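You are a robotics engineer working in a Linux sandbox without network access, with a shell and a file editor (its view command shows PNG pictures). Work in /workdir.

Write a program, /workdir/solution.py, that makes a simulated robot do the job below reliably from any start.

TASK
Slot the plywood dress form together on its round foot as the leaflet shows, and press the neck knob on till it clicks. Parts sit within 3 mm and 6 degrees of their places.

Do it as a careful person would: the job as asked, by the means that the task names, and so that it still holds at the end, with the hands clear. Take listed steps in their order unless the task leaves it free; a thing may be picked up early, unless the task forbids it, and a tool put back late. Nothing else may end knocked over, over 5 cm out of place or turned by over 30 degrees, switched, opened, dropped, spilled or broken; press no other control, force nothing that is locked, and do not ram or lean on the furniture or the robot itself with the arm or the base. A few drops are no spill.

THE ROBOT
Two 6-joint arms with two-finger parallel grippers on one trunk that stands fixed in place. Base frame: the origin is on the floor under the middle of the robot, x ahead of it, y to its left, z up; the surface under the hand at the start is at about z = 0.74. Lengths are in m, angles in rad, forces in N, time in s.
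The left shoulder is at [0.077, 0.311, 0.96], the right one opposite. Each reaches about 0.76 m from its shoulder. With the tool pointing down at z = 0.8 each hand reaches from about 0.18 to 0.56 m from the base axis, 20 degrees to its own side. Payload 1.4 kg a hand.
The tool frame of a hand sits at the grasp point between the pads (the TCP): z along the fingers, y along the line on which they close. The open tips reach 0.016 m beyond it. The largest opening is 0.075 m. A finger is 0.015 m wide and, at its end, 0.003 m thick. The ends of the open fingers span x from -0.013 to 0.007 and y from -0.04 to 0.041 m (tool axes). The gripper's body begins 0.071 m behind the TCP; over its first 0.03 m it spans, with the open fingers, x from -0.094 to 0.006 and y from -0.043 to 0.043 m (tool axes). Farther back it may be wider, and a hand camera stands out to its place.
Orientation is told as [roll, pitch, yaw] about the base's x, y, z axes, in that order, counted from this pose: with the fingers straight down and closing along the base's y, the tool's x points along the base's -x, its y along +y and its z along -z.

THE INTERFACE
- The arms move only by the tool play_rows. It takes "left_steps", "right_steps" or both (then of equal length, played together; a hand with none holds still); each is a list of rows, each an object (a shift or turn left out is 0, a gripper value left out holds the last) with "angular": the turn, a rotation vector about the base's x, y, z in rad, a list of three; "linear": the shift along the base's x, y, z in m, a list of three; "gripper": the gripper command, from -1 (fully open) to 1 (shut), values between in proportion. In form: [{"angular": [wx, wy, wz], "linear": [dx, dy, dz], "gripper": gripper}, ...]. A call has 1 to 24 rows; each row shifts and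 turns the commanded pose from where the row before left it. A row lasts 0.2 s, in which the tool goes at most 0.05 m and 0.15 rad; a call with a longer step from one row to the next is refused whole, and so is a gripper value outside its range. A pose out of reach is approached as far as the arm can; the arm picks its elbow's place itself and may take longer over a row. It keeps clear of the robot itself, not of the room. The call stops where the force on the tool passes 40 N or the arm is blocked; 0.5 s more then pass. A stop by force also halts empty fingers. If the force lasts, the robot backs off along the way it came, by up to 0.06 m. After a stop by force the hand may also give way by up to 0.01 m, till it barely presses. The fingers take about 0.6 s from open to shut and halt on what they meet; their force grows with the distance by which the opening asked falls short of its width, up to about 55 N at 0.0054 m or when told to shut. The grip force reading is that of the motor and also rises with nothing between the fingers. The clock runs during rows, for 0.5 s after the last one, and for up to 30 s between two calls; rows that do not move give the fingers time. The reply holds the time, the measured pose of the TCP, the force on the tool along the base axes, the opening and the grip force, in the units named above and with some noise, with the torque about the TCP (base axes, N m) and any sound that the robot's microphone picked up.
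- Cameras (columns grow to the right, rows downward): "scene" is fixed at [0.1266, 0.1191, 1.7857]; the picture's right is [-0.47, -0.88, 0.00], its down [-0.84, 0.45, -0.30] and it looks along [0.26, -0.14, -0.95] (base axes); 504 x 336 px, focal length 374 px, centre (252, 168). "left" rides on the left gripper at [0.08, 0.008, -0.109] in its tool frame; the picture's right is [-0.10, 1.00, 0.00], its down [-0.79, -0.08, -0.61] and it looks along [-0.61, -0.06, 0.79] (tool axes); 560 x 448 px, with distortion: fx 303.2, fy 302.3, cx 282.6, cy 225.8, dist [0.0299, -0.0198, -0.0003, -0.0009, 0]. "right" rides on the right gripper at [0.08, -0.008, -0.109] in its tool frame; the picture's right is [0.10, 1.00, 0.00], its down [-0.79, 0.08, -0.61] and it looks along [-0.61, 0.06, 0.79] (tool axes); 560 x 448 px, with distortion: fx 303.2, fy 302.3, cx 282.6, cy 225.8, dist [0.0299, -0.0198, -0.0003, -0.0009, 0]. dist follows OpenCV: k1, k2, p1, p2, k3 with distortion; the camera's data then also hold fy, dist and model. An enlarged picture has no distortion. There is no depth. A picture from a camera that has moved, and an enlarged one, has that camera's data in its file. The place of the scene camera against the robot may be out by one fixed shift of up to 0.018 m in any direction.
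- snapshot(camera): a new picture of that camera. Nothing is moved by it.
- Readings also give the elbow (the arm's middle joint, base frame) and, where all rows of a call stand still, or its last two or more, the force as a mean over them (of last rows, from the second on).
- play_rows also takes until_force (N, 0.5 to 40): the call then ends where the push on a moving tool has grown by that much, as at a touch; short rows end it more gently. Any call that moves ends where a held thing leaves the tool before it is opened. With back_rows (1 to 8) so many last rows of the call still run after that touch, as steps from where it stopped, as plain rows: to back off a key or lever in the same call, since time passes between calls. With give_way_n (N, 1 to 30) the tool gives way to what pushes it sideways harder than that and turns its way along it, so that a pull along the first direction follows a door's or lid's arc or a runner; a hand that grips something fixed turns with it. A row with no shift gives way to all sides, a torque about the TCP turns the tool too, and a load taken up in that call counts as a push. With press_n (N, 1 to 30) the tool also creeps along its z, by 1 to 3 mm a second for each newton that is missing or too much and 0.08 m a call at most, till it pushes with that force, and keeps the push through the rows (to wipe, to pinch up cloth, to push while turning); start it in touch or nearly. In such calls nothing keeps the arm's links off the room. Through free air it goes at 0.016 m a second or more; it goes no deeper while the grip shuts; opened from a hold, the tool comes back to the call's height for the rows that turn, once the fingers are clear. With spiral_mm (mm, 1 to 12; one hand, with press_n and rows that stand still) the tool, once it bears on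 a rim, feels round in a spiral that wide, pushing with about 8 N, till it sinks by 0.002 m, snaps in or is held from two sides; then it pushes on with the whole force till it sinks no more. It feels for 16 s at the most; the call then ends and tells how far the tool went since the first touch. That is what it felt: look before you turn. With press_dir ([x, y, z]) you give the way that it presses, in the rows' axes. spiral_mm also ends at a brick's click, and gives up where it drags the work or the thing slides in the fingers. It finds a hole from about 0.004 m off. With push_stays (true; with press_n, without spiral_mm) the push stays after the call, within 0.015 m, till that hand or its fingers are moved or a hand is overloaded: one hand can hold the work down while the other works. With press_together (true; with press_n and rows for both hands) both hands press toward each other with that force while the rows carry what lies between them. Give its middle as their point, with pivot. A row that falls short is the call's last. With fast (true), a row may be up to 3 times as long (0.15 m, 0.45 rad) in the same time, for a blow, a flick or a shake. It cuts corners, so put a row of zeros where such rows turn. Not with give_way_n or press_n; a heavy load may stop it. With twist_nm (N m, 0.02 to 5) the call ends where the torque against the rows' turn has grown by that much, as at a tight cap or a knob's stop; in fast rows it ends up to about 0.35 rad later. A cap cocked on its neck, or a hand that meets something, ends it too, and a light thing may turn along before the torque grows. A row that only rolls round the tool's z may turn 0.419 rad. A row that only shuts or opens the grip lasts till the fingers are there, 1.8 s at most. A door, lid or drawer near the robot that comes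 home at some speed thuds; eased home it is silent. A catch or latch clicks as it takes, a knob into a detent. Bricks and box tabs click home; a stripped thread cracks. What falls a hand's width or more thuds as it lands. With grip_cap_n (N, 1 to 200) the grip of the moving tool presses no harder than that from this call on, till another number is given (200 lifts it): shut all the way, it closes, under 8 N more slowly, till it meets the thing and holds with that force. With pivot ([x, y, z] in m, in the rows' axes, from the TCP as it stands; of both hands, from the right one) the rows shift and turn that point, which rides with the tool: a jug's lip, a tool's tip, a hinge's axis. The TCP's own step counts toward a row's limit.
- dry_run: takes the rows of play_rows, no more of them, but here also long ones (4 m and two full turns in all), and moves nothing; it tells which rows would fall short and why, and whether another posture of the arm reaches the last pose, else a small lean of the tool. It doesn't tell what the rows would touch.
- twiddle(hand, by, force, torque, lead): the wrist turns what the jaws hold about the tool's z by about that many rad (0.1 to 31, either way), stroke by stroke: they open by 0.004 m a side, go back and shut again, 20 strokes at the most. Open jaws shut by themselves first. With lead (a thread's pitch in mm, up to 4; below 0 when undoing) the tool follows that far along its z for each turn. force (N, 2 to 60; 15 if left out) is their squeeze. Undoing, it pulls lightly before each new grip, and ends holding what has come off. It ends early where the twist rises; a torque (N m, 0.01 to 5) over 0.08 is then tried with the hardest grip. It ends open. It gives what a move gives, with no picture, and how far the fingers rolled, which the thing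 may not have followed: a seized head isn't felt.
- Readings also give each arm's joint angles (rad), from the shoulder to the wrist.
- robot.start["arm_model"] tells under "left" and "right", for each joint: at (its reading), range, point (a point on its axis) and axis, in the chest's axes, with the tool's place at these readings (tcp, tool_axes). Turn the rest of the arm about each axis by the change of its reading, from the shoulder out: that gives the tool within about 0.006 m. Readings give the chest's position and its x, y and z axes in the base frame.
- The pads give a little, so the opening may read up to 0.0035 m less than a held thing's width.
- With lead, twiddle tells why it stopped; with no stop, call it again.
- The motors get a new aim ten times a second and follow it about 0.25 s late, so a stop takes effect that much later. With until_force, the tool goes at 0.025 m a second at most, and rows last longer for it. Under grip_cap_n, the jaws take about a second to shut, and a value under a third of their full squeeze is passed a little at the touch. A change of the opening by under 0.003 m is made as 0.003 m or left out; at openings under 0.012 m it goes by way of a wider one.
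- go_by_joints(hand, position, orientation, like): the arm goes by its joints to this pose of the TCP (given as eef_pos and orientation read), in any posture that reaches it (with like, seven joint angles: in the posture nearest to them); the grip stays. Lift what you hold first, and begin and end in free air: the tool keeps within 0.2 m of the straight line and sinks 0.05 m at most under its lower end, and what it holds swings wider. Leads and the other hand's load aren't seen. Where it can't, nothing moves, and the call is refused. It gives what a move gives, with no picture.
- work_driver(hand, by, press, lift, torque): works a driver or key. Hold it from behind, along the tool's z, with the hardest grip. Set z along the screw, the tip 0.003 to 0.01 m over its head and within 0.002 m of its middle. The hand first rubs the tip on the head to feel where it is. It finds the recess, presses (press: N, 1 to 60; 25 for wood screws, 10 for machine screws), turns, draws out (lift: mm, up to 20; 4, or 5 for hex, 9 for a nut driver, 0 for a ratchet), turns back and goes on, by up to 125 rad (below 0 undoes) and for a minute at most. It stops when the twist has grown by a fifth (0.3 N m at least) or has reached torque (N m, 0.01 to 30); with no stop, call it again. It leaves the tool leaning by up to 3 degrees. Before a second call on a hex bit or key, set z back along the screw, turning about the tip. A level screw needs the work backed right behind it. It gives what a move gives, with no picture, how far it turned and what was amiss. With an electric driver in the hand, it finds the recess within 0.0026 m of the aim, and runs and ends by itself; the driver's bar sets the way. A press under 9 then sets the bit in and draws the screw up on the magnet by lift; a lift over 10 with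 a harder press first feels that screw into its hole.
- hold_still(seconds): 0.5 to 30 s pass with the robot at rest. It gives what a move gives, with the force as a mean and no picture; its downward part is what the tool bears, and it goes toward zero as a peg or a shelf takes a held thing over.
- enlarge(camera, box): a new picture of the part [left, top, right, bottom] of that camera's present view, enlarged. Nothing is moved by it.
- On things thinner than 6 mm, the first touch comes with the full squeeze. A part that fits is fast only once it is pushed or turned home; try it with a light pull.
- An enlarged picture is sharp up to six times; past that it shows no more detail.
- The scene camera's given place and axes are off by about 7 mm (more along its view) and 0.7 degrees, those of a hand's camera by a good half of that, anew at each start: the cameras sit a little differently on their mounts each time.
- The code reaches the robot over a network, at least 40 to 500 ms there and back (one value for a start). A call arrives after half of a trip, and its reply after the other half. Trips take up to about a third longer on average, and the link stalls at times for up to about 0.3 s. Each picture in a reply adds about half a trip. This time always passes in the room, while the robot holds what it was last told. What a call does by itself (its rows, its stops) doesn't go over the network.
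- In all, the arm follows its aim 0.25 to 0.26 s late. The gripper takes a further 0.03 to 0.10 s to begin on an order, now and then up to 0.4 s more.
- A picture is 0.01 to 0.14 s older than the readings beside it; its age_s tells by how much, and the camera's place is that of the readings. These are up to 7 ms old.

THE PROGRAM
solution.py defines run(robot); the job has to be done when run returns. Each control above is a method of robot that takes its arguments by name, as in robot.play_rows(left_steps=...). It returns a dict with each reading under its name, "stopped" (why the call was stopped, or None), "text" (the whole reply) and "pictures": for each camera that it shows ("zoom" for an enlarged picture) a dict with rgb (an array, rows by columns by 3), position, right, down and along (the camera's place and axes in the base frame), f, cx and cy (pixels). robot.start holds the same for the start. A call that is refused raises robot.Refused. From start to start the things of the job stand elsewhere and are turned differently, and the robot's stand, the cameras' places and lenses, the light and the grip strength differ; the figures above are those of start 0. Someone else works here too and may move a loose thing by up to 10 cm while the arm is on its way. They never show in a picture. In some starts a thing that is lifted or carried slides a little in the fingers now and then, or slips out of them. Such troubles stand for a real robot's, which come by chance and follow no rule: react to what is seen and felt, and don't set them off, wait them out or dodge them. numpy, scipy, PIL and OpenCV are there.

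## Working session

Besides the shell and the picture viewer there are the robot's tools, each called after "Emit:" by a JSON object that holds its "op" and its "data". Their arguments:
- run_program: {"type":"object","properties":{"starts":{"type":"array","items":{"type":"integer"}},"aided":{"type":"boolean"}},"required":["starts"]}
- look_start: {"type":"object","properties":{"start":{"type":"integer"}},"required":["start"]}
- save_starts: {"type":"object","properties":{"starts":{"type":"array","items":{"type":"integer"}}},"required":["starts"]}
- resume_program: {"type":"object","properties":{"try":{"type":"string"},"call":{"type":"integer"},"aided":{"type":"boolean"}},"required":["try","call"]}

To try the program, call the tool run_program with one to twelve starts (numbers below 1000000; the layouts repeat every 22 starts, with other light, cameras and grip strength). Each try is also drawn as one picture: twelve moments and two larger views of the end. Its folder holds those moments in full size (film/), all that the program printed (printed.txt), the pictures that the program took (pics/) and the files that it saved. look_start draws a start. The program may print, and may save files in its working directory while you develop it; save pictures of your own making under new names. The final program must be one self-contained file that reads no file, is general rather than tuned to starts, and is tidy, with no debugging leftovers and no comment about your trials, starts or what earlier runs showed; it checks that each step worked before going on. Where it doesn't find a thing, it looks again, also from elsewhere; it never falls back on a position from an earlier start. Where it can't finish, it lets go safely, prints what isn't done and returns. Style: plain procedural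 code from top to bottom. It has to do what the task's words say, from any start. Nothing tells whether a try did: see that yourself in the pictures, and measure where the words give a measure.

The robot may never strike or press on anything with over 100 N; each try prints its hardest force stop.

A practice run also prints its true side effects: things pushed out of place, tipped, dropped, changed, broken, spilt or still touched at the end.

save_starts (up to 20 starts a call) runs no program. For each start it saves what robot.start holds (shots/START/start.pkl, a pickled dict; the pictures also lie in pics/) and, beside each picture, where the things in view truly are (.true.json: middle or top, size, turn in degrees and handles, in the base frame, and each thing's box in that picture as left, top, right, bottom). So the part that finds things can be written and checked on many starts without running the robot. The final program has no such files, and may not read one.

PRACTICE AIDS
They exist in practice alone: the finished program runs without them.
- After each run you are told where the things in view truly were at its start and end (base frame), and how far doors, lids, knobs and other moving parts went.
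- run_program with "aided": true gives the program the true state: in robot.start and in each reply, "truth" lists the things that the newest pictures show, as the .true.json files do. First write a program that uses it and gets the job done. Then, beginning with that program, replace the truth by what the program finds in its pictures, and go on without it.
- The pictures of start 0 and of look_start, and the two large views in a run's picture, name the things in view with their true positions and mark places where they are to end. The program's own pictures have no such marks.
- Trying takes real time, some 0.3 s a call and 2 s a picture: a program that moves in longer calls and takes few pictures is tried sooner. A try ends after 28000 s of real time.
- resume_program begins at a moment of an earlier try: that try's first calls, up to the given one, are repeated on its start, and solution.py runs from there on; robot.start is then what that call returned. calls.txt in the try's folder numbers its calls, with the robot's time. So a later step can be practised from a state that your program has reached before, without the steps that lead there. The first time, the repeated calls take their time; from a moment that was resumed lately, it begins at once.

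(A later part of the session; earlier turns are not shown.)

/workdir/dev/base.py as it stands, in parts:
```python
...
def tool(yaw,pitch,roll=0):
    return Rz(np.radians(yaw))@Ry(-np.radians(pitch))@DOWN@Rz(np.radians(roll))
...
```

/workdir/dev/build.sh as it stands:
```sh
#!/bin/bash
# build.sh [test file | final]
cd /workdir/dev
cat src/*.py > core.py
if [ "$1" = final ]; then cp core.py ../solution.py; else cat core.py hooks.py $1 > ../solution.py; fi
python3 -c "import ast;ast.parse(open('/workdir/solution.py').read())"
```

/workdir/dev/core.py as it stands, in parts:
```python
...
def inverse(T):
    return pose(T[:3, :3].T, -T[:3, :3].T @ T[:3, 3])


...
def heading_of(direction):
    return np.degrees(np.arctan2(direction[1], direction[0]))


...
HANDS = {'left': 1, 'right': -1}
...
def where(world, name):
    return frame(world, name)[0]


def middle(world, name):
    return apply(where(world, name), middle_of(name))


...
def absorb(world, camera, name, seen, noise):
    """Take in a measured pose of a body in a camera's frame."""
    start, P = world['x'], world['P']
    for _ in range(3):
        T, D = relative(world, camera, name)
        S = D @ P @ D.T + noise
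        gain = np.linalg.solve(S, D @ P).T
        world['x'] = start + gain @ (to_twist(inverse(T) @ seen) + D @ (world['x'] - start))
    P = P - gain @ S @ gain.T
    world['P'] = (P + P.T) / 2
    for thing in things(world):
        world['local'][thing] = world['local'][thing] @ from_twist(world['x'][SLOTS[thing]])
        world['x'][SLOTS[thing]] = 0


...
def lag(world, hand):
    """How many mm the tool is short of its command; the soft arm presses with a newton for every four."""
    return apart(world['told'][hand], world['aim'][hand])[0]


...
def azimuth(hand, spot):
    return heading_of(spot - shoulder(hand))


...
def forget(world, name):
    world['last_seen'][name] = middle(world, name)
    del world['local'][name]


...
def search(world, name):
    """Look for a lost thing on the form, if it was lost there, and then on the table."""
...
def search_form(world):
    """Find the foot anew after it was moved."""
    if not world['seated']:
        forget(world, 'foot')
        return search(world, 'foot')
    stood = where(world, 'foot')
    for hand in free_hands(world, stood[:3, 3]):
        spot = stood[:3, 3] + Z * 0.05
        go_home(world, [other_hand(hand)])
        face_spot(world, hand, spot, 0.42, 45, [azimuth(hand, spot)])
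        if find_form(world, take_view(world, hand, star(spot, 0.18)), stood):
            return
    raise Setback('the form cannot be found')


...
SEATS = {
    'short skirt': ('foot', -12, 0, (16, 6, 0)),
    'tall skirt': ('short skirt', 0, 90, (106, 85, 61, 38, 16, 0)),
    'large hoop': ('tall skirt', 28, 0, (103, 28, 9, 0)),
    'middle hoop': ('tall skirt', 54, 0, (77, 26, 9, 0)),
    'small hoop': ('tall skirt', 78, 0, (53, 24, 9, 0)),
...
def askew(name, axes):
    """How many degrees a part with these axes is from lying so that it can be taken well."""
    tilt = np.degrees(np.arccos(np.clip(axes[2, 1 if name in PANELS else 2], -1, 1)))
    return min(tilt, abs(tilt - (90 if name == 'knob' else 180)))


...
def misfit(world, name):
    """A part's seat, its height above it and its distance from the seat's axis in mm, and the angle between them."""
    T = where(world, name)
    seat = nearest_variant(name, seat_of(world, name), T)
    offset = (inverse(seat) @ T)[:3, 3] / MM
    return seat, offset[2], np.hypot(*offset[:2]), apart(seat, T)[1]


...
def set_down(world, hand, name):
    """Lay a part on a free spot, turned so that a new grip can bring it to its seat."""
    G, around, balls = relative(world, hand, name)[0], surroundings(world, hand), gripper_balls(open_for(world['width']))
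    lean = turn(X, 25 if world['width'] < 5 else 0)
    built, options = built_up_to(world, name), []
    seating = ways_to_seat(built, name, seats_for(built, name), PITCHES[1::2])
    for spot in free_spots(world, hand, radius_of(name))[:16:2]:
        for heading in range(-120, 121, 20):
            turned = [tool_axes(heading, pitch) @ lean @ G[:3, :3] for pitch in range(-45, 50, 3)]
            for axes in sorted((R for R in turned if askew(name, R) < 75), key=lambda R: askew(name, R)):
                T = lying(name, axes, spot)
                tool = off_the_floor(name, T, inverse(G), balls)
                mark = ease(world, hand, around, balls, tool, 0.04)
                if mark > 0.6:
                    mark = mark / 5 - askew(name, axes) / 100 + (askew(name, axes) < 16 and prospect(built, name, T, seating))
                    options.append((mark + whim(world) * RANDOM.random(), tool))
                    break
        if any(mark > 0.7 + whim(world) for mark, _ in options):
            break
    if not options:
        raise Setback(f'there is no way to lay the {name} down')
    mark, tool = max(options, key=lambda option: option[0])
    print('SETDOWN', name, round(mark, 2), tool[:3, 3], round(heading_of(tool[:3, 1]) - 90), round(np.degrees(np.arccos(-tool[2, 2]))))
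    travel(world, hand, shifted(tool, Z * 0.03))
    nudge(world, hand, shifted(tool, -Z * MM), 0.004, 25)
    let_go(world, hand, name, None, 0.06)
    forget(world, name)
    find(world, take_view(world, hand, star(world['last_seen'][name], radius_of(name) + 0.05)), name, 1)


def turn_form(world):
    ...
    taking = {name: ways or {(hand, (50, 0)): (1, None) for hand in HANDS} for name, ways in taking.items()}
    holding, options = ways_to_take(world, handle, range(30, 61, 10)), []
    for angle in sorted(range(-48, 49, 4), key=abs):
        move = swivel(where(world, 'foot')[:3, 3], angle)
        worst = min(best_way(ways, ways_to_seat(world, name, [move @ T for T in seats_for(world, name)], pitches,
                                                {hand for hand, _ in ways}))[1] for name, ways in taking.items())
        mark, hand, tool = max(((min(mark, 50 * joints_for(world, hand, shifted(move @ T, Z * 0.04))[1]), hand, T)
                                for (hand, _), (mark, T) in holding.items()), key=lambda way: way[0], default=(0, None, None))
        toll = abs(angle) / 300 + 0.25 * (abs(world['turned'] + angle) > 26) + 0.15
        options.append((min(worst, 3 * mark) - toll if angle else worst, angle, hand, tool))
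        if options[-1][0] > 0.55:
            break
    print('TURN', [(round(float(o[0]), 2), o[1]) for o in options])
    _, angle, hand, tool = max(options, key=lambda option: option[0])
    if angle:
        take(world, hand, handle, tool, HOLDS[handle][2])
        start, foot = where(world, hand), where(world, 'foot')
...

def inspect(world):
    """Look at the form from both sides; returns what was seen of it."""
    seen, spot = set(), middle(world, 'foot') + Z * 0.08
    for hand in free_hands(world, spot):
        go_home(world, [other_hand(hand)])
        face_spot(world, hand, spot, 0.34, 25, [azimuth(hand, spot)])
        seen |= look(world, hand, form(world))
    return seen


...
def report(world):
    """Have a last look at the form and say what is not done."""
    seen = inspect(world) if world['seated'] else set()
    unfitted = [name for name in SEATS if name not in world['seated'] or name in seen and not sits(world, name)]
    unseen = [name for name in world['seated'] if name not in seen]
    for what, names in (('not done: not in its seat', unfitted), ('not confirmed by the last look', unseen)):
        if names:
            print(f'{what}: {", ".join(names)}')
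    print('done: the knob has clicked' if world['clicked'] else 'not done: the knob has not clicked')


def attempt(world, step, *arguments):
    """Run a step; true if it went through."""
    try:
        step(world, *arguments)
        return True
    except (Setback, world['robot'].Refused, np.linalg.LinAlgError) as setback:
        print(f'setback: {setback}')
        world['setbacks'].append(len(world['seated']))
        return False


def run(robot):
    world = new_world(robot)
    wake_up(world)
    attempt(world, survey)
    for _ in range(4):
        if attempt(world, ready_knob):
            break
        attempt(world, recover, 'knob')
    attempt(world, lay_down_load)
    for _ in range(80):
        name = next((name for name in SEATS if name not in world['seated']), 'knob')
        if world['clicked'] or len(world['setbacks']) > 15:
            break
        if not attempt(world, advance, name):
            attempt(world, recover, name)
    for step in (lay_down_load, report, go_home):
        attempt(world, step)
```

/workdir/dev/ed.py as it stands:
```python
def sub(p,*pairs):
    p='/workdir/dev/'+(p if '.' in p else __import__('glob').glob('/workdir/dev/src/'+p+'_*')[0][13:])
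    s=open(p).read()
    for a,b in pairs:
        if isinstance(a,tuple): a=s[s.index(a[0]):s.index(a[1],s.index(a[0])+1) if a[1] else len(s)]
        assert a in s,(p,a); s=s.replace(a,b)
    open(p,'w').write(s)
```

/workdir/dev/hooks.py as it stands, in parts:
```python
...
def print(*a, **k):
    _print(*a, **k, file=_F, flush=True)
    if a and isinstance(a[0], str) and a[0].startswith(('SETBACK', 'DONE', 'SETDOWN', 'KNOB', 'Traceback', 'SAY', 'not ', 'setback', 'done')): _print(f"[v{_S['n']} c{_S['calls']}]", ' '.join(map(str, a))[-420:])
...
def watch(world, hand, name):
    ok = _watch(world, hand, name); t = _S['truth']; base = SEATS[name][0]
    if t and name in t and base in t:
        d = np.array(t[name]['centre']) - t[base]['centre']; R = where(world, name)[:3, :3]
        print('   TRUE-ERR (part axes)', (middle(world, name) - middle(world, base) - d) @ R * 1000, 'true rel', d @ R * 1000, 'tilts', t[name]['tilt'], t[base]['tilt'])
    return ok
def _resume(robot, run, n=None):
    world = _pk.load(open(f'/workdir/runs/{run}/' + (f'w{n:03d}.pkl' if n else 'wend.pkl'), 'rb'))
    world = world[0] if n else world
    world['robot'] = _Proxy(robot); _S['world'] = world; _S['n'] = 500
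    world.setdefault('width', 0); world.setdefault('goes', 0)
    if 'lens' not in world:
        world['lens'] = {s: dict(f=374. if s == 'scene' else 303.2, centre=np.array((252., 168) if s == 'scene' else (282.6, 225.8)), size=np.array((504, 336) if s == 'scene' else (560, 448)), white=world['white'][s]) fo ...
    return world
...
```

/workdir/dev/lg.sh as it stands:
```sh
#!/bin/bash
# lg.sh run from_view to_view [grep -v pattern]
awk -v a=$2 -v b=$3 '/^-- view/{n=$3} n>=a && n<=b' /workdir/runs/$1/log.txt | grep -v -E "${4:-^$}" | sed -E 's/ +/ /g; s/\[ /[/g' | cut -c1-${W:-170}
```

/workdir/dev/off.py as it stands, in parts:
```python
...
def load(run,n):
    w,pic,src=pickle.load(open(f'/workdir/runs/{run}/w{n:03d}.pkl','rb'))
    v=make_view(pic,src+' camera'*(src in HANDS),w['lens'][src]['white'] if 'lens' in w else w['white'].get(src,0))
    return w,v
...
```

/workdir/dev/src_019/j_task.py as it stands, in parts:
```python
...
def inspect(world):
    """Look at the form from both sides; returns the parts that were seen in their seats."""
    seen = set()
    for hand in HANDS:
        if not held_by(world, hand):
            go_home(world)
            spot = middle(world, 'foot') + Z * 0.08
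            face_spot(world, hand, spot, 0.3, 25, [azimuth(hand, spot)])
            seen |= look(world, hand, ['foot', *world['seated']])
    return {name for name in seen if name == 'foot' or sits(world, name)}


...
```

Emit:
{"op": "run_program", "data": {"starts": [0,3,11,7]}}

```text
start 0: the program ran to its end; ended at 1205 s after 599 calls; force stops 0; side effects: none; picture: runs/030_start0/film.png
truly, at the start (base frame, m): weighted round foot middle [0.468, 0.033, 0.751], turned 66.0 degrees; short skirt panel middle [0.46, 0.295, 0.799], turned -95.0 degrees; tall skirt panel middle [0.615, 0.282, 0.811], turned -95.0 degrees; wide bodice panel middle [0.544, 0.338, 0.792], turned -95.0 degrees; narrow bodice panel middle [0.536, 0.237, 0.78], turned -95.0 degrees; large hoop middle [0.615, -0.211, 0.758], turned -91.0 degrees; middle hoop middle [0.474, -0.261, 0.758], turned -91.0 degrees; small hoop middle [0.505, -0.134, 0.758], turned -91.0 degrees; neck knob middle [0.547, -0.323, 0.761], turned -170.0 degrees; cardboard base middle [0.566, -0.428, 0.745], turned 91.0 degrees; dress panel board middle [0.52, 0.29, 0.75], turned -95.0 degrees; dress hoop board middle [0.545, -0.2, 0.748], turned -91.0 degrees
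truly, at the end (base frame, m): weighted round foot middle [0.468, 0.034, 0.751], turned 83.0 degrees; short skirt panel middle [0.468, 0.033, 0.801], turned -97.0 degrees; tall skirt panel middle [0.469, 0.033, 0.813], turned 173.0 degrees; wide bodice panel middle [0.468, 0.033, 0.896], turned -97.0 degrees; narrow bodice panel middle [0.472, 0.033, 0.908], turned 173.0 degrees; large hoop middle [0.468, 0.033, 0.78], turned -130.0 degrees; middle hoop middle [0.469, 0.033, 0.806], turned -54.0 degrees; small hoop middle [0.469, 0.034, 0.83], turned -44.0 degrees; neck knob middle [0.468, 0.033, 0.941], turned -159.0 degrees; cardboard base middle [0.566, -0.428, 0.745], turned 91.0 degrees; dress panel board middle [0.52, 0.29, 0.75], turned -95.0 degrees; dress hoop board middle [0.545, -0.2, 0.748], turned -91.0 degrees
[v0 c0] SAY [('short skirt', 'fit', 'foot', 0.04, -0.06, 20), ('tall skirt', 'fetch', 'tall skirt', -0.05, -0.05, 25), ('large hoop', 'fetch', 'large hoop', -0.03, -0.07, 0), ('wide bodice', 'fit', 'foot', -0.04, 0.05, 15)]
[v8 c27] KNOB 0.89 [ 0.54 -0.33  0.76] 1
[v12 c40] SAY SHIFT foot 0.04 -0.06 20
[v14 c47] setback: the short skirt cannot be seen over the form
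[v31 c123] SAY SHIFT tall skirt -0.05 -0.05 25
[v36 c150] setback: the tall skirt is not where it was
[v70 c233] SAY SHIFT large hoop -0.03 -0.07 0
[v71 c243] setback: the large hoop is not where it was
[v134 c423] SAY SHIFT foot -0.04 0.05 15
[v136 c431] setback: the wide bodice cannot be seen over the form
[v192 c596] done: the knob has clicked
views 192 calls 599 real 794 sim 1205.1

start 3: the program ran to its end; ended at 1070 s after 622 calls; force stops 0; side effects: none; picture: runs/030_start3/film.png
truly, at the start (base frame, m): weighted round foot middle [0.466, 0.088, 0.751], turned 70.0 degrees; short skirt panel middle [0.474, 0.344, 0.799], turned -101.0 degrees; tall skirt panel middle [0.626, 0.313, 0.811], turned -101.0 degrees; wide bodice panel middle [0.562, 0.377, 0.792], turned -101.0 degrees; narrow bodice panel middle [0.542, 0.278, 0.78], turned -101.0 degrees; large hoop middle [0.61, -0.165, 0.758], turned -90.0 degrees; middle hoop middle [0.47, -0.217, 0.758], turned -90.0 degrees; small hoop middle [0.5, -0.09, 0.758], turned -90.0 degrees; neck knob middle [0.444, -0.017, 0.757], turned 72.0 degrees; dress panel board middle [0.532, 0.332, 0.75], turned -101.0 degrees; cardboard base middle [0.578, -0.386, 0.745], turned 81.0 degrees; dress hoop board middle [0.54, -0.155, 0.748], turned -90.0 degrees
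truly, at the end (base frame, m): weighted round foot middle [0.466, 0.087, 0.751], turned 88.0 degrees; short skirt panel middle [0.466, 0.087, 0.801], turned -92.0 degrees; tall skirt panel middle [0.466, 0.087, 0.813], turned 178.0 degrees; wide bodice panel middle [0.466, 0.087, 0.896], turned -91.0 degrees; narrow bodice panel middle [0.47, 0.087, 0.908], turned 179.0 degrees; large hoop middle [0.467, 0.087, 0.78], turned -79.0 degrees; middle hoop middle [0.467, 0.086, 0.806], turned 16.0 degrees; small hoop middle [0.466, 0.087, 0.83], turned -33.0 degrees; neck knob middle [0.466, 0.087, 0.941], turned -152.0 degrees; dress panel board middle [0.532, 0.332, 0.75], turned -101.0 degrees; cardboard base middle [0.578, -0.386, 0.745], turned 81.0 degrees; dress hoop board middle [0.54, -0.155, 0.748], turned -90.0 degrees
[v0 c0] SAY [('large hoop', 'fit', 'foot', 0.03, -0.07, -15), ('small hoop', 'lower', 0.3), ('narrow bodice', 'fetch', 'foot', 0.05, 0.0, 10), ('knob', 'carry', 0.5)]
[v6 c23] KNOB 0.24 [ 0.44 -0.01  0.76] 23
[v12 c39] SETDOWN knob 0.78 [0.35 0.02 0.76] -40 24
[v14 c50] KNOB 0.7 [0.35 0.02 0.75] 86
[v85 c228] SAY SHIFT foot 0.03 -0.07 -15
[v87 c236] setback: the large hoop cannot be seen over the form
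[v110 c299] SETDOWN middle hoop 0.71 [ 0.33 -0.23  0.75] 20 42
[v133 c379] SAY DROP small hoop [467.02  88.91 893.89]
[v133 c382] setback: the small hoop slipped out of the fingers
[v156 c461] SAY SHIFT foot 0.05 0.0 10
[v178 c530] SAY DROP knob [389.24 -20.89 903.96]
[v178 c533] setback: the knob slipped out of the fingers
[v199 c619] not confirmed by the last look: short skirt
[v199 c619] done: the knob has clicked
views 199 calls 622 real 922 sim 1069.8

start 11: the program ran to its end; ended at 988 s after 552 calls; force stops 0; side effects: none; picture: runs/030_start11/film.png
truly, at the start (base frame, m): weighted round foot middle [0.47, 0.026, 0.751], turned 142.0 degrees; short skirt panel middle [0.454, 0.256, 0.799], turned -91.0 degrees; tall skirt panel middle [0.609, 0.252, 0.811], turned -91.0 degrees; wide bodice panel middle [0.535, 0.304, 0.792], turned -91.0 degrees; narrow bodice panel middle [0.533, 0.202, 0.78], turned -91.0 degrees; large hoop middle [0.61, -0.215, 0.758], turned -90.0 degrees; middle hoop middle [0.47, -0.267, 0.758], turned -90.0 degrees; small hoop middle [0.5, -0.14, 0.758], turned -90.0 degrees; neck knob middle [0.588, -0.327, 0.761], turned -84.0 degrees; dress panel board middle [0.514, 0.254, 0.75], turned -91.0 degrees; cardboard base middle [0.584, -0.457, 0.745], turned 74.0 degrees
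truly, at the end (base frame, m): weighted round foot middle [0.474, 0.028, 0.751], turned 120.0 degrees; short skirt panel middle [0.474, 0.028, 0.801], turned -150.0 degrees; tall skirt panel middle [0.474, 0.028, 0.813], turned -59.0 degrees; wide bodice panel middle [0.474, 0.028, 0.896], turned 31.0 degrees; narrow bodice panel middle [0.473, 0.031, 0.908], turned -60.0 degrees; large hoop middle [0.474, 0.028, 0.78], turned -8.0 degrees; middle hoop middle [0.474, 0.028, 0.806], turned -89.0 degrees; small hoop middle [0.475, 0.029, 0.83], turned -14.0 degrees; neck knob middle [0.474, 0.028, 0.941], turned -29.0 degrees; dress panel board middle [0.514, 0.254, 0.75], turned -91.0 degrees; cardboard base middle [0.584, -0.457, 0.745], turned 74.0 degrees; dress hoop board middle [0.54, -0.205, 0.748], turned -90.0 degrees
[v0 c0] SAY [('wide bodice', 'carry', 0.4)]
[v8 c27] KNOB 0.8 [ 0.6  -0.33  0.76] 1
[v133 c341] SAY DROP wide bodice [541.06 282.79 966.39]
[v133 c344] setback: the wide bodice slipped out of the fingers
[v141 c384] SETDOWN wide bodice 0.72 [0.37 0.1  0.75] -120 6
[v193 c549] done: the knob has clicked
views 193 calls 552 real 689 sim 987.4

start 7: the program ran to its end; ended at 886 s after 530 calls; force stops 0; side effects: none; picture: runs/030_start7/film.png
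truly, at the start (base frame, m): weighted round foot middle [0.487, 0.07, 0.751], turned 27.0 degrees; short skirt panel middle [0.449, 0.313, 0.799], turned -73.0 degrees; tall skirt panel middle [0.597, 0.358, 0.811], turned -73.0 degrees; wide bodice panel middle [0.511, 0.384, 0.792], turned -73.0 degrees; narrow bodice panel middle [0.54, 0.287, 0.78], turned -73.0 degrees; large hoop middle [0.622, -0.167, 0.758], turned -90.0 degrees; middle hoop middle [0.482, -0.219, 0.758], turned -90.0 degrees; small hoop middle [0.512, -0.092, 0.758], turned -90.0 degrees; neck knob middle [0.363, -0.184, 0.753], turned 105.0 degrees; cardboard base middle [0.539, -0.407, 0.745], turned 100.0 degrees; dress panel board middle [0.506, 0.331, 0.75], turned -73.0 degrees; dress hoop board middle [0.552, -0.157, 0.748], turned -90.0 degrees
truly, at the end (base frame, m): weighted round foot middle [0.487, 0.07, 0.751], turned 26.0 degrees; short skirt panel middle [0.487, 0.07, 0.801], turned -154.0 degrees; tall skirt panel middle [0.487, 0.069, 0.813], turned -63.0 degrees; wide bodice panel middle [0.487, 0.069, 0.896], turned -154.0 degrees; narrow bodice panel middle [0.486, 0.072, 0.908], turned -64.0 degrees; large hoop middle [0.486, 0.069, 0.78], turned -31.0 degrees; middle hoop middle [0.487, 0.069, 0.806], turned -101.0 degrees; small hoop middle [0.487, 0.07, 0.83], turned -21.0 degrees; neck knob middle [0.487, 0.069, 0.941], turned -163.0 degrees; dress panel board middle [0.506, 0.331, 0.75], turned -73.0 degrees; cardboard base middle [0.539, -0.407, 0.745], turned 100.0 degrees; dress hoop board middle [0.552, -0.157, 0.748], turned -90.0 degrees
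[v0 c0] SAY [('tall skirt', 'carry', 0.6)]
[v9 c32] KNOB 0.0 [ 0.36 -0.19  0.75] 179
[v14 c45] SETDOWN knob 0.83 [0.35 0.1  0.76] -120 36
[v16 c57] KNOB 0.68 [0.35 0.1  0.75] 89
[v34 c114] SAY DROP tall skirt [555.89 183.16 950.23]
[v34 c117] setback: the tall skirt slipped out of the fingers
[v42 c158] SETDOWN tall skirt 0.91 [0.34 0.04 0.76] -80 21
[v180 c527] done: the knob has clicked
views 180 calls 530 real 615 sim 886.4
```

```bash
cd /workdir; dev/lg.sh 030_start3 156 166 "^   play" | cut -c1-170 | head -70
```

```text
-- view 156 left f=904 call 461 t=726
 saw wide bodice n1 sup 0.96 col 1.00 share 0.78 off [0.03 -0.25 0.02] [0.35 0.34 0.5 ]
SEATED wide bodice [-0.34 0.45 0.57]
SAY SHIFT foot 0.05 0.0 10
TURN [(0.83, 0)]
PLAN narrow bodice ('left', (50, 0)) 0.83 1.0 heading -11 tilt 0
-- view 157 left f=1079 call 470 t=735
 saw narrow bodice n1 sup 0.98 col 1.00 share 0.67 off [0.12 0.1 0.13] [0.52 0.86 -0.22]
-- view 158 left f=764 call 472 t=736
 saw narrow bodice n1 sup 0.98 col 1.00 share 1.00 off [0.09 -0.06 0.08] [0.69 0.33 0.15]
-- view 159 left f=650 call 474 t=738
 saw narrow bodice n1 sup 0.95 col 1.00 share 1.00 off [0.43 -0.01 -0.47] [-0.83 0.49 0.2 ]
-- view 160 left f=597 call 478 t=742
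 saw narrow bodice n1 sup 0.96 col 1.00 share 0.93 off [-2.05 0.63 -0.26] [-0.5 -2.13 0.5 ]
FIT narrow bodice 0.91
-- view 161 right f=736 call 485 t=754
 saw narrow bodice n1 sup 0.96 col 1.00 share 0.81 off [0.16 0.01 0.33] [0.5 1.11 -0.13]
 saw wide bodice n3 sup 0.92 col 0.99 share 0.67 off [-0.17 -0.3 -9.75] [8.14 48.57 0.05]
-- view 162 left f=597 call 486 t=755
 saw narrow bodice n1 sup 0.99 col 1.00 share 0.92 off [-0.27 -0.12 -0.13] [0.13 0.02 0.04]
 saw wide bodice n1 sup 0.90 col 1.00 share 0.18 off [1.27 0.2 -0.28] [0.24 11.18 0.25]
LOWER narrow bodice 0 68 h 77.1 aside 51.16 angle 10.67 lag 3.9
-- view 163 right f=660 call 493 t=763
 saw narrow bodice n1 sup 0.95 col 1.00 share 0.86 off [-0.27 -0.49 -0.92] [0.6 0.08 -0.06]
 saw wide bodice n1 sup 0.93 col 1.00 share 0.76 off [0.02 0.07 -0.07] [-0.56 -0.14 0.12]
 saw tall skirt n2 sup 0.81 col 0.46 share 0.05 off [0.88 4.93 -0.55] [-9.18 3.14 0.93]
-- view 164 left f=599 call 494 t=765
 saw narrow bodice n1 sup 0.96 col 1.00 share 0.93 off [-0.21 -0.14 0.05] [0.13 0.04 0.05]
 saw wide bodice n1 sup 1.00 col 1.00 share 0.21 off [0.15 0.25 -0.03] [0.54 0.1 -0.08]
LOWER narrow bodice 0 68 h 67.2 aside 0.76 angle 0.54 lag 1.6
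-- view 165 right f=707 call 496 t=768
 saw narrow bodice n1 sup 0.94 col 0.99 share 0.70 off [-0.08 -0.08 -0.14] [0.36 0.1 -0.06]
 saw wide bodice n1 sup 0.97 col 1.00 share 0.69 off [0.91 0.01 -0.09] [-0.46 0.22 0.33]
 saw tall skirt n1 sup 0.84 col 0.30 share 0.10 off [0.55 3.02 -1.92] [-6.63 0.64 -0.06]
-- view 166 left f=599 call 497 t=769
 saw narrow bodice n1 sup 0.97 col 1.00 share 0.82 off [-0.15 -0.1 0.02] [0.08 0.04 0.06]
 saw wide bodice n1 sup 0.96 col 1.00 share 0.28 off [0.32 0.04 0.46] [0.18 -1.02 -0.05]
LOWER narrow bodice 1 44 h 48.6 aside 1.43 angle 1.16 lag 3.2
```

View /workdir/runs/030_start3/film.png

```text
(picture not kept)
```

```bash
cd /workdir; python3 - <<'E'
import pickle,glob
for f in sorted(glob.glob('runs/0[23][0-9]_*/wend.pkl')):
    w=pickle.load(open(f,'rb')); s=int(f.split('start')[1].split('/')[0])
    if w.get('clicked'): print(f.split('/')[1], s%22, w.get('turned'), len(w.get('setbacks',[])), end=' | ')
E
echo; grep -h "^TURN" runs/026_*/log.txt | awk 'length>40' | cut -c1-330
```

```text
TURN [(0.0, 0), (-0.16, -4), (-0.16, 4), (-0.18, -8), (-0.18, 8), (-0.19, -12), (-0.19, 12), (-0.2, -16), (-0.2, 16), (-0.22, -20), (0.39, 20), (0.43, -24), (0.46, 24), (0.24, -28), (0.29, 28), (0.29, -32), (0.3, 32), (0.31, -36), (0.35, 36), (0.35, -40), (0.36, 40), (0.35, -44), (0.36, 44), (0.34, -48), (0.35, 48)]
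TURN [(0.0, 0), (-0.16, -4), (-0.16, 4), (-0.18, -8), (-0.18, 8), (-0.19, -12), (-0.19, 12), (-0.2, -16), (0.4, 16), (0.04, -20), (0.58, 20)]
TURN [(0.15, 0), (-0.16, -4), (0.27, 4), (-0.18, -8), (0.53, 8), (-0.19, -12), (0.6, 12)]
TURN [(0.0, 0), (-0.16, -4), (-0.16, 4), (-0.18, -8), (-0.18, 8), (-0.19, -12), (-0.19, 12), (-0.2, -16), (-0.2, 16), (-0.22, -20), (-0.22, 20), (-0.23, -24), (-0.23, 24), (0.07, -28), (-0.49, 28), (0.19, -32), (0.01, 32), (0.19, -36), (0.11, 36), (0.21, -40), (0.18, 40), (0.24, -44), (0.19, 44), (0.23, -48), (0.23, 48)]
TURN [(0.47, 0), (-0.16, -4), (0.51, 4), (-0.18, -8), (0.5, 8), (-0.19, -12), (0.54, 12), (-0.2, -16), (0.58, 16)]
TURN [(0.51, 0), (-0.16, -4), (0.54, 4), (-0.18, -8), (0.54, 8), (-0.19, -12), (0.59, 12)]Traceback (most recent call last):
  File "<stdin>", line 4, in <module>
TypeError: object of type 'int' has no len()
```

```bash
cd /workdir; python3 - <<'E'
import pickle,glob
for f in sorted(glob.glob('runs/0[123][0-9]_*/wend.pkl')):
    w=pickle.load(open(f,'rb')); s=int(f.split('start')[1].split('/')[0])
    if w.get('clicked'): print(f.split('/')[1], 'L',s%22, 'turned', w.get('turned'), end=' | ')
E
echo; grep -c "TURN" runs/026_*/log.txt | head -3; grep -l "(0.24, -44)" runs/026_*/log.txt; tail -5 runs/026_start15/printed.txt | cut -c1-300
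```

```text
019_start0 L 0 turned 20 | 019_start1 L 1 turned 0 | 019_start2 L 2 turned 0 | 019_start3 L 3 turned 20 | 019_start7 L 7 turned 0 | 022_start13 L 13 turned 24 | 022_start4 L 4 turned 12 | 022_start5 L 5 turned -24 | 022_start7 L 7 turned 0 | 022_start8 L 8 turned 0 | 023_start10 L 10 turned 24 | 023_start11 L 11 turned -24 | 023_start14 L 14 turned -12 | 023_start6 L 6 turned 12 | 023_start7 L 7 turned 0 | 023_start9 L 9 turned 0 | 024_start14 L 14 turned -12 | 024_start9 L 9 turned 0 | 026_start101 L 13 turned 24 | 026_start12 L 12 turned 0 | 026_start15 L 15 turned 20 | 026_start16 L 16 turned 0 | 026_start17 L 17 turned 12 | 026_start18 L 18 turned -44 | 026_start19 L 19 turned 16 | 026_start202 L 4 turned 0 | 026_start303 L 17 turned 12 | 026_start404 L 8 turned 0 | 026_start505 L 21 turned 0 | 026_start606 L 12 turned 0 | 030_start0 L 0 turned 20 | 030_start11 L 11 turned -24 | 030_start3 L 3 turned 20 | 030_start7 L 7 turned 0 | 
runs/026_start101/log.txt:3
runs/026_start12/log.txt:3
runs/026_start15/log.txt:3
runs/026_start18/log.txt
[v9 c40] KNOB 0.92 [ 0.4  -0.06  0.76] 1
[v43 c152] setback: the tall skirt cannot be found
[v188 c591] done: the knob has clicked
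views 188 calls 594 real 964 sim 962.1
```

```bash
cd /workdir/dev; python3 - <<'E'
from ed import sub
import re,glob
for p in glob.glob('src/*.py'):
    s=open(p).read()
    s=re.sub(r"^ *print\('(LOWER|PLAN|TURN|SEATED|FIT|PRESS|SETDOWN|KNOB).*\n",'',s,flags=re.M)
    open(p,'w').write(s)
sub('g',
("""    if not world['seated']:
        forget(world, 'foot')
        return search(world, 'foot')
    stood = where(world, 'foot')
""","""    stood = where(world, 'foot')
    world['last_seen']['foot'] = stood[:3, 3]
    if not world['seated']:
        return search(world, 'foot')
"""))
sub('i',("angle) > 26)","angle) > 28)"),("    mark, tool = max(options, key=lambda option: option[0])\n","    tool = max(options, key=lambda option: option[0])[1]\n"))
sub('j',
("def inspect(world):\n    \"\"\"Look at the form from both sides; returns what was seen of it.\"\"\"","def inspect(world, aside=0):\n    \"\"\"Look at the form with each free hand, so many degrees aside from its shoulder; returns what was seen.\"\"\""),
("0.34, 25, [azimuth(hand, spot)])","0.34, 25, [azimuth(hand, spot) + aside * HANDS[hand]])"),
("    seen = inspect(world) if world['seated'] else set()\n","    seen = set()\n    for aside in (0, 35):\n        if not seen >= set(world['seated']):\n            seen |= inspect(world, aside)\n"),
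("np.linalg.LinAlgError","ValueError"),
("""    for step in (lay_down_load, report, go_home):
        attempt(world, step)
""","""    for _ in range(3):
        if attempt(world, lay_down_load):
            break
        attempt(world, draw_back)
    attempt(world, report)
    attempt(world, go_home)
"""))
sub('hooks.py',("def _resume(","""_pick, _let_go, _turn_form, _lower0 = pick, let_go, turn_form, lower
def pick(world, hand, name, tool, width):
    G = inverse(where(world, name)) @ tool
    print('PLAN', name, hand, 'width', width, 'grip pitch', round(np.degrees(np.arccos(np.clip(-G[2, 2], -1, 1)))), 'heading', round(heading_of(tool[:3, 1]) - 90), 'tool tilt', round(np.degrees(np.arccos(-tool[2, 2]))), 'part tilt', round(np.degrees(np.arccos(np.clip(where(world, name)[2, 2], -1, 1)))))
    return _pick(world, hand, name, tool, width)
def let_go(world, hand, name, parent, lift):
    if not parent: print('SETDOWN', name, middle(world, name), round(askew(name, where(world, name)[:3, :3])))
    return _let_go(world, hand, name, parent, lift)
def turn_form(world):
    a = world['turned']; _turn_form(world)
    if a != world['turned']: print('SAY turned', world['turned'])
def _resume("""),
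("base = SEATS[name][0]\n","base = SEATS[name][0]\n    print('LOWER', name, ok, 'h %.1f aside %.2f angle %.2f' % misfit(world, name)[1:], f'lag {lag(world, hand):.1f}')\n"))
E
./build.sh; grep -n "print(" core.py; awk 'length>120' core.py | wc -l; awk 'length>120 {print FILENAME": "FNR": "length}' src/*.py; python3 -m pyflakes core.py 2>&1 | head; python3 - <<'E'
import ast,re
s=open('/workdir/dev/core.py').read(); t=ast.parse(s)
for n in t.body:
    names=[n.name] if isinstance(n,(ast.FunctionDef,ast.ClassDef)) else [x.id for a in getattr(n,'targets',[]) for x in ast.walk(a) if isinstance(x,ast.Name)]
    for k in names:
        if len(re.findall(r'\b'+k+r'\b',s))<2: print('unused',k)
E
```

```text
1299:            print(f'the {source} camera could not be calibrated')
1805:            print(f'{what}: {", ".join(names)}')
1806:    print('done: the knob has clicked' if world['clicked'] else 'not done: the knob has not clicked')
1815:        print(f'setback: {setback}')
20
src/c_arm.py: 94: 121
src/c_arm.py: 102: 129
src/d_world.py: 6: 121
src/e_vision.py: 36: 124
src/e_vision.py: 63: 124
src/e_vision.py: 204: 135
src/e_vision.py: 285: 126
src/f_motion.py: 101: 126
src/f_motion.py: 165: 122
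src/g_finding.py: 44: 130
src/g_finding.py: 54: 124
src/g_finding.py: 234: 124
src/g_finding.py: 235: 124
src/h_grips.py: 20: 121
src/h_grips.py: 106: 123
src/i_handling.py: 67: 123
src/i_handling.py: 112: 121
src/i_handling.py: 124: 126
src/i_handling.py: 142: 131
src/i_handling.py: 150: 126
python3.13: No module named pyflakes
```

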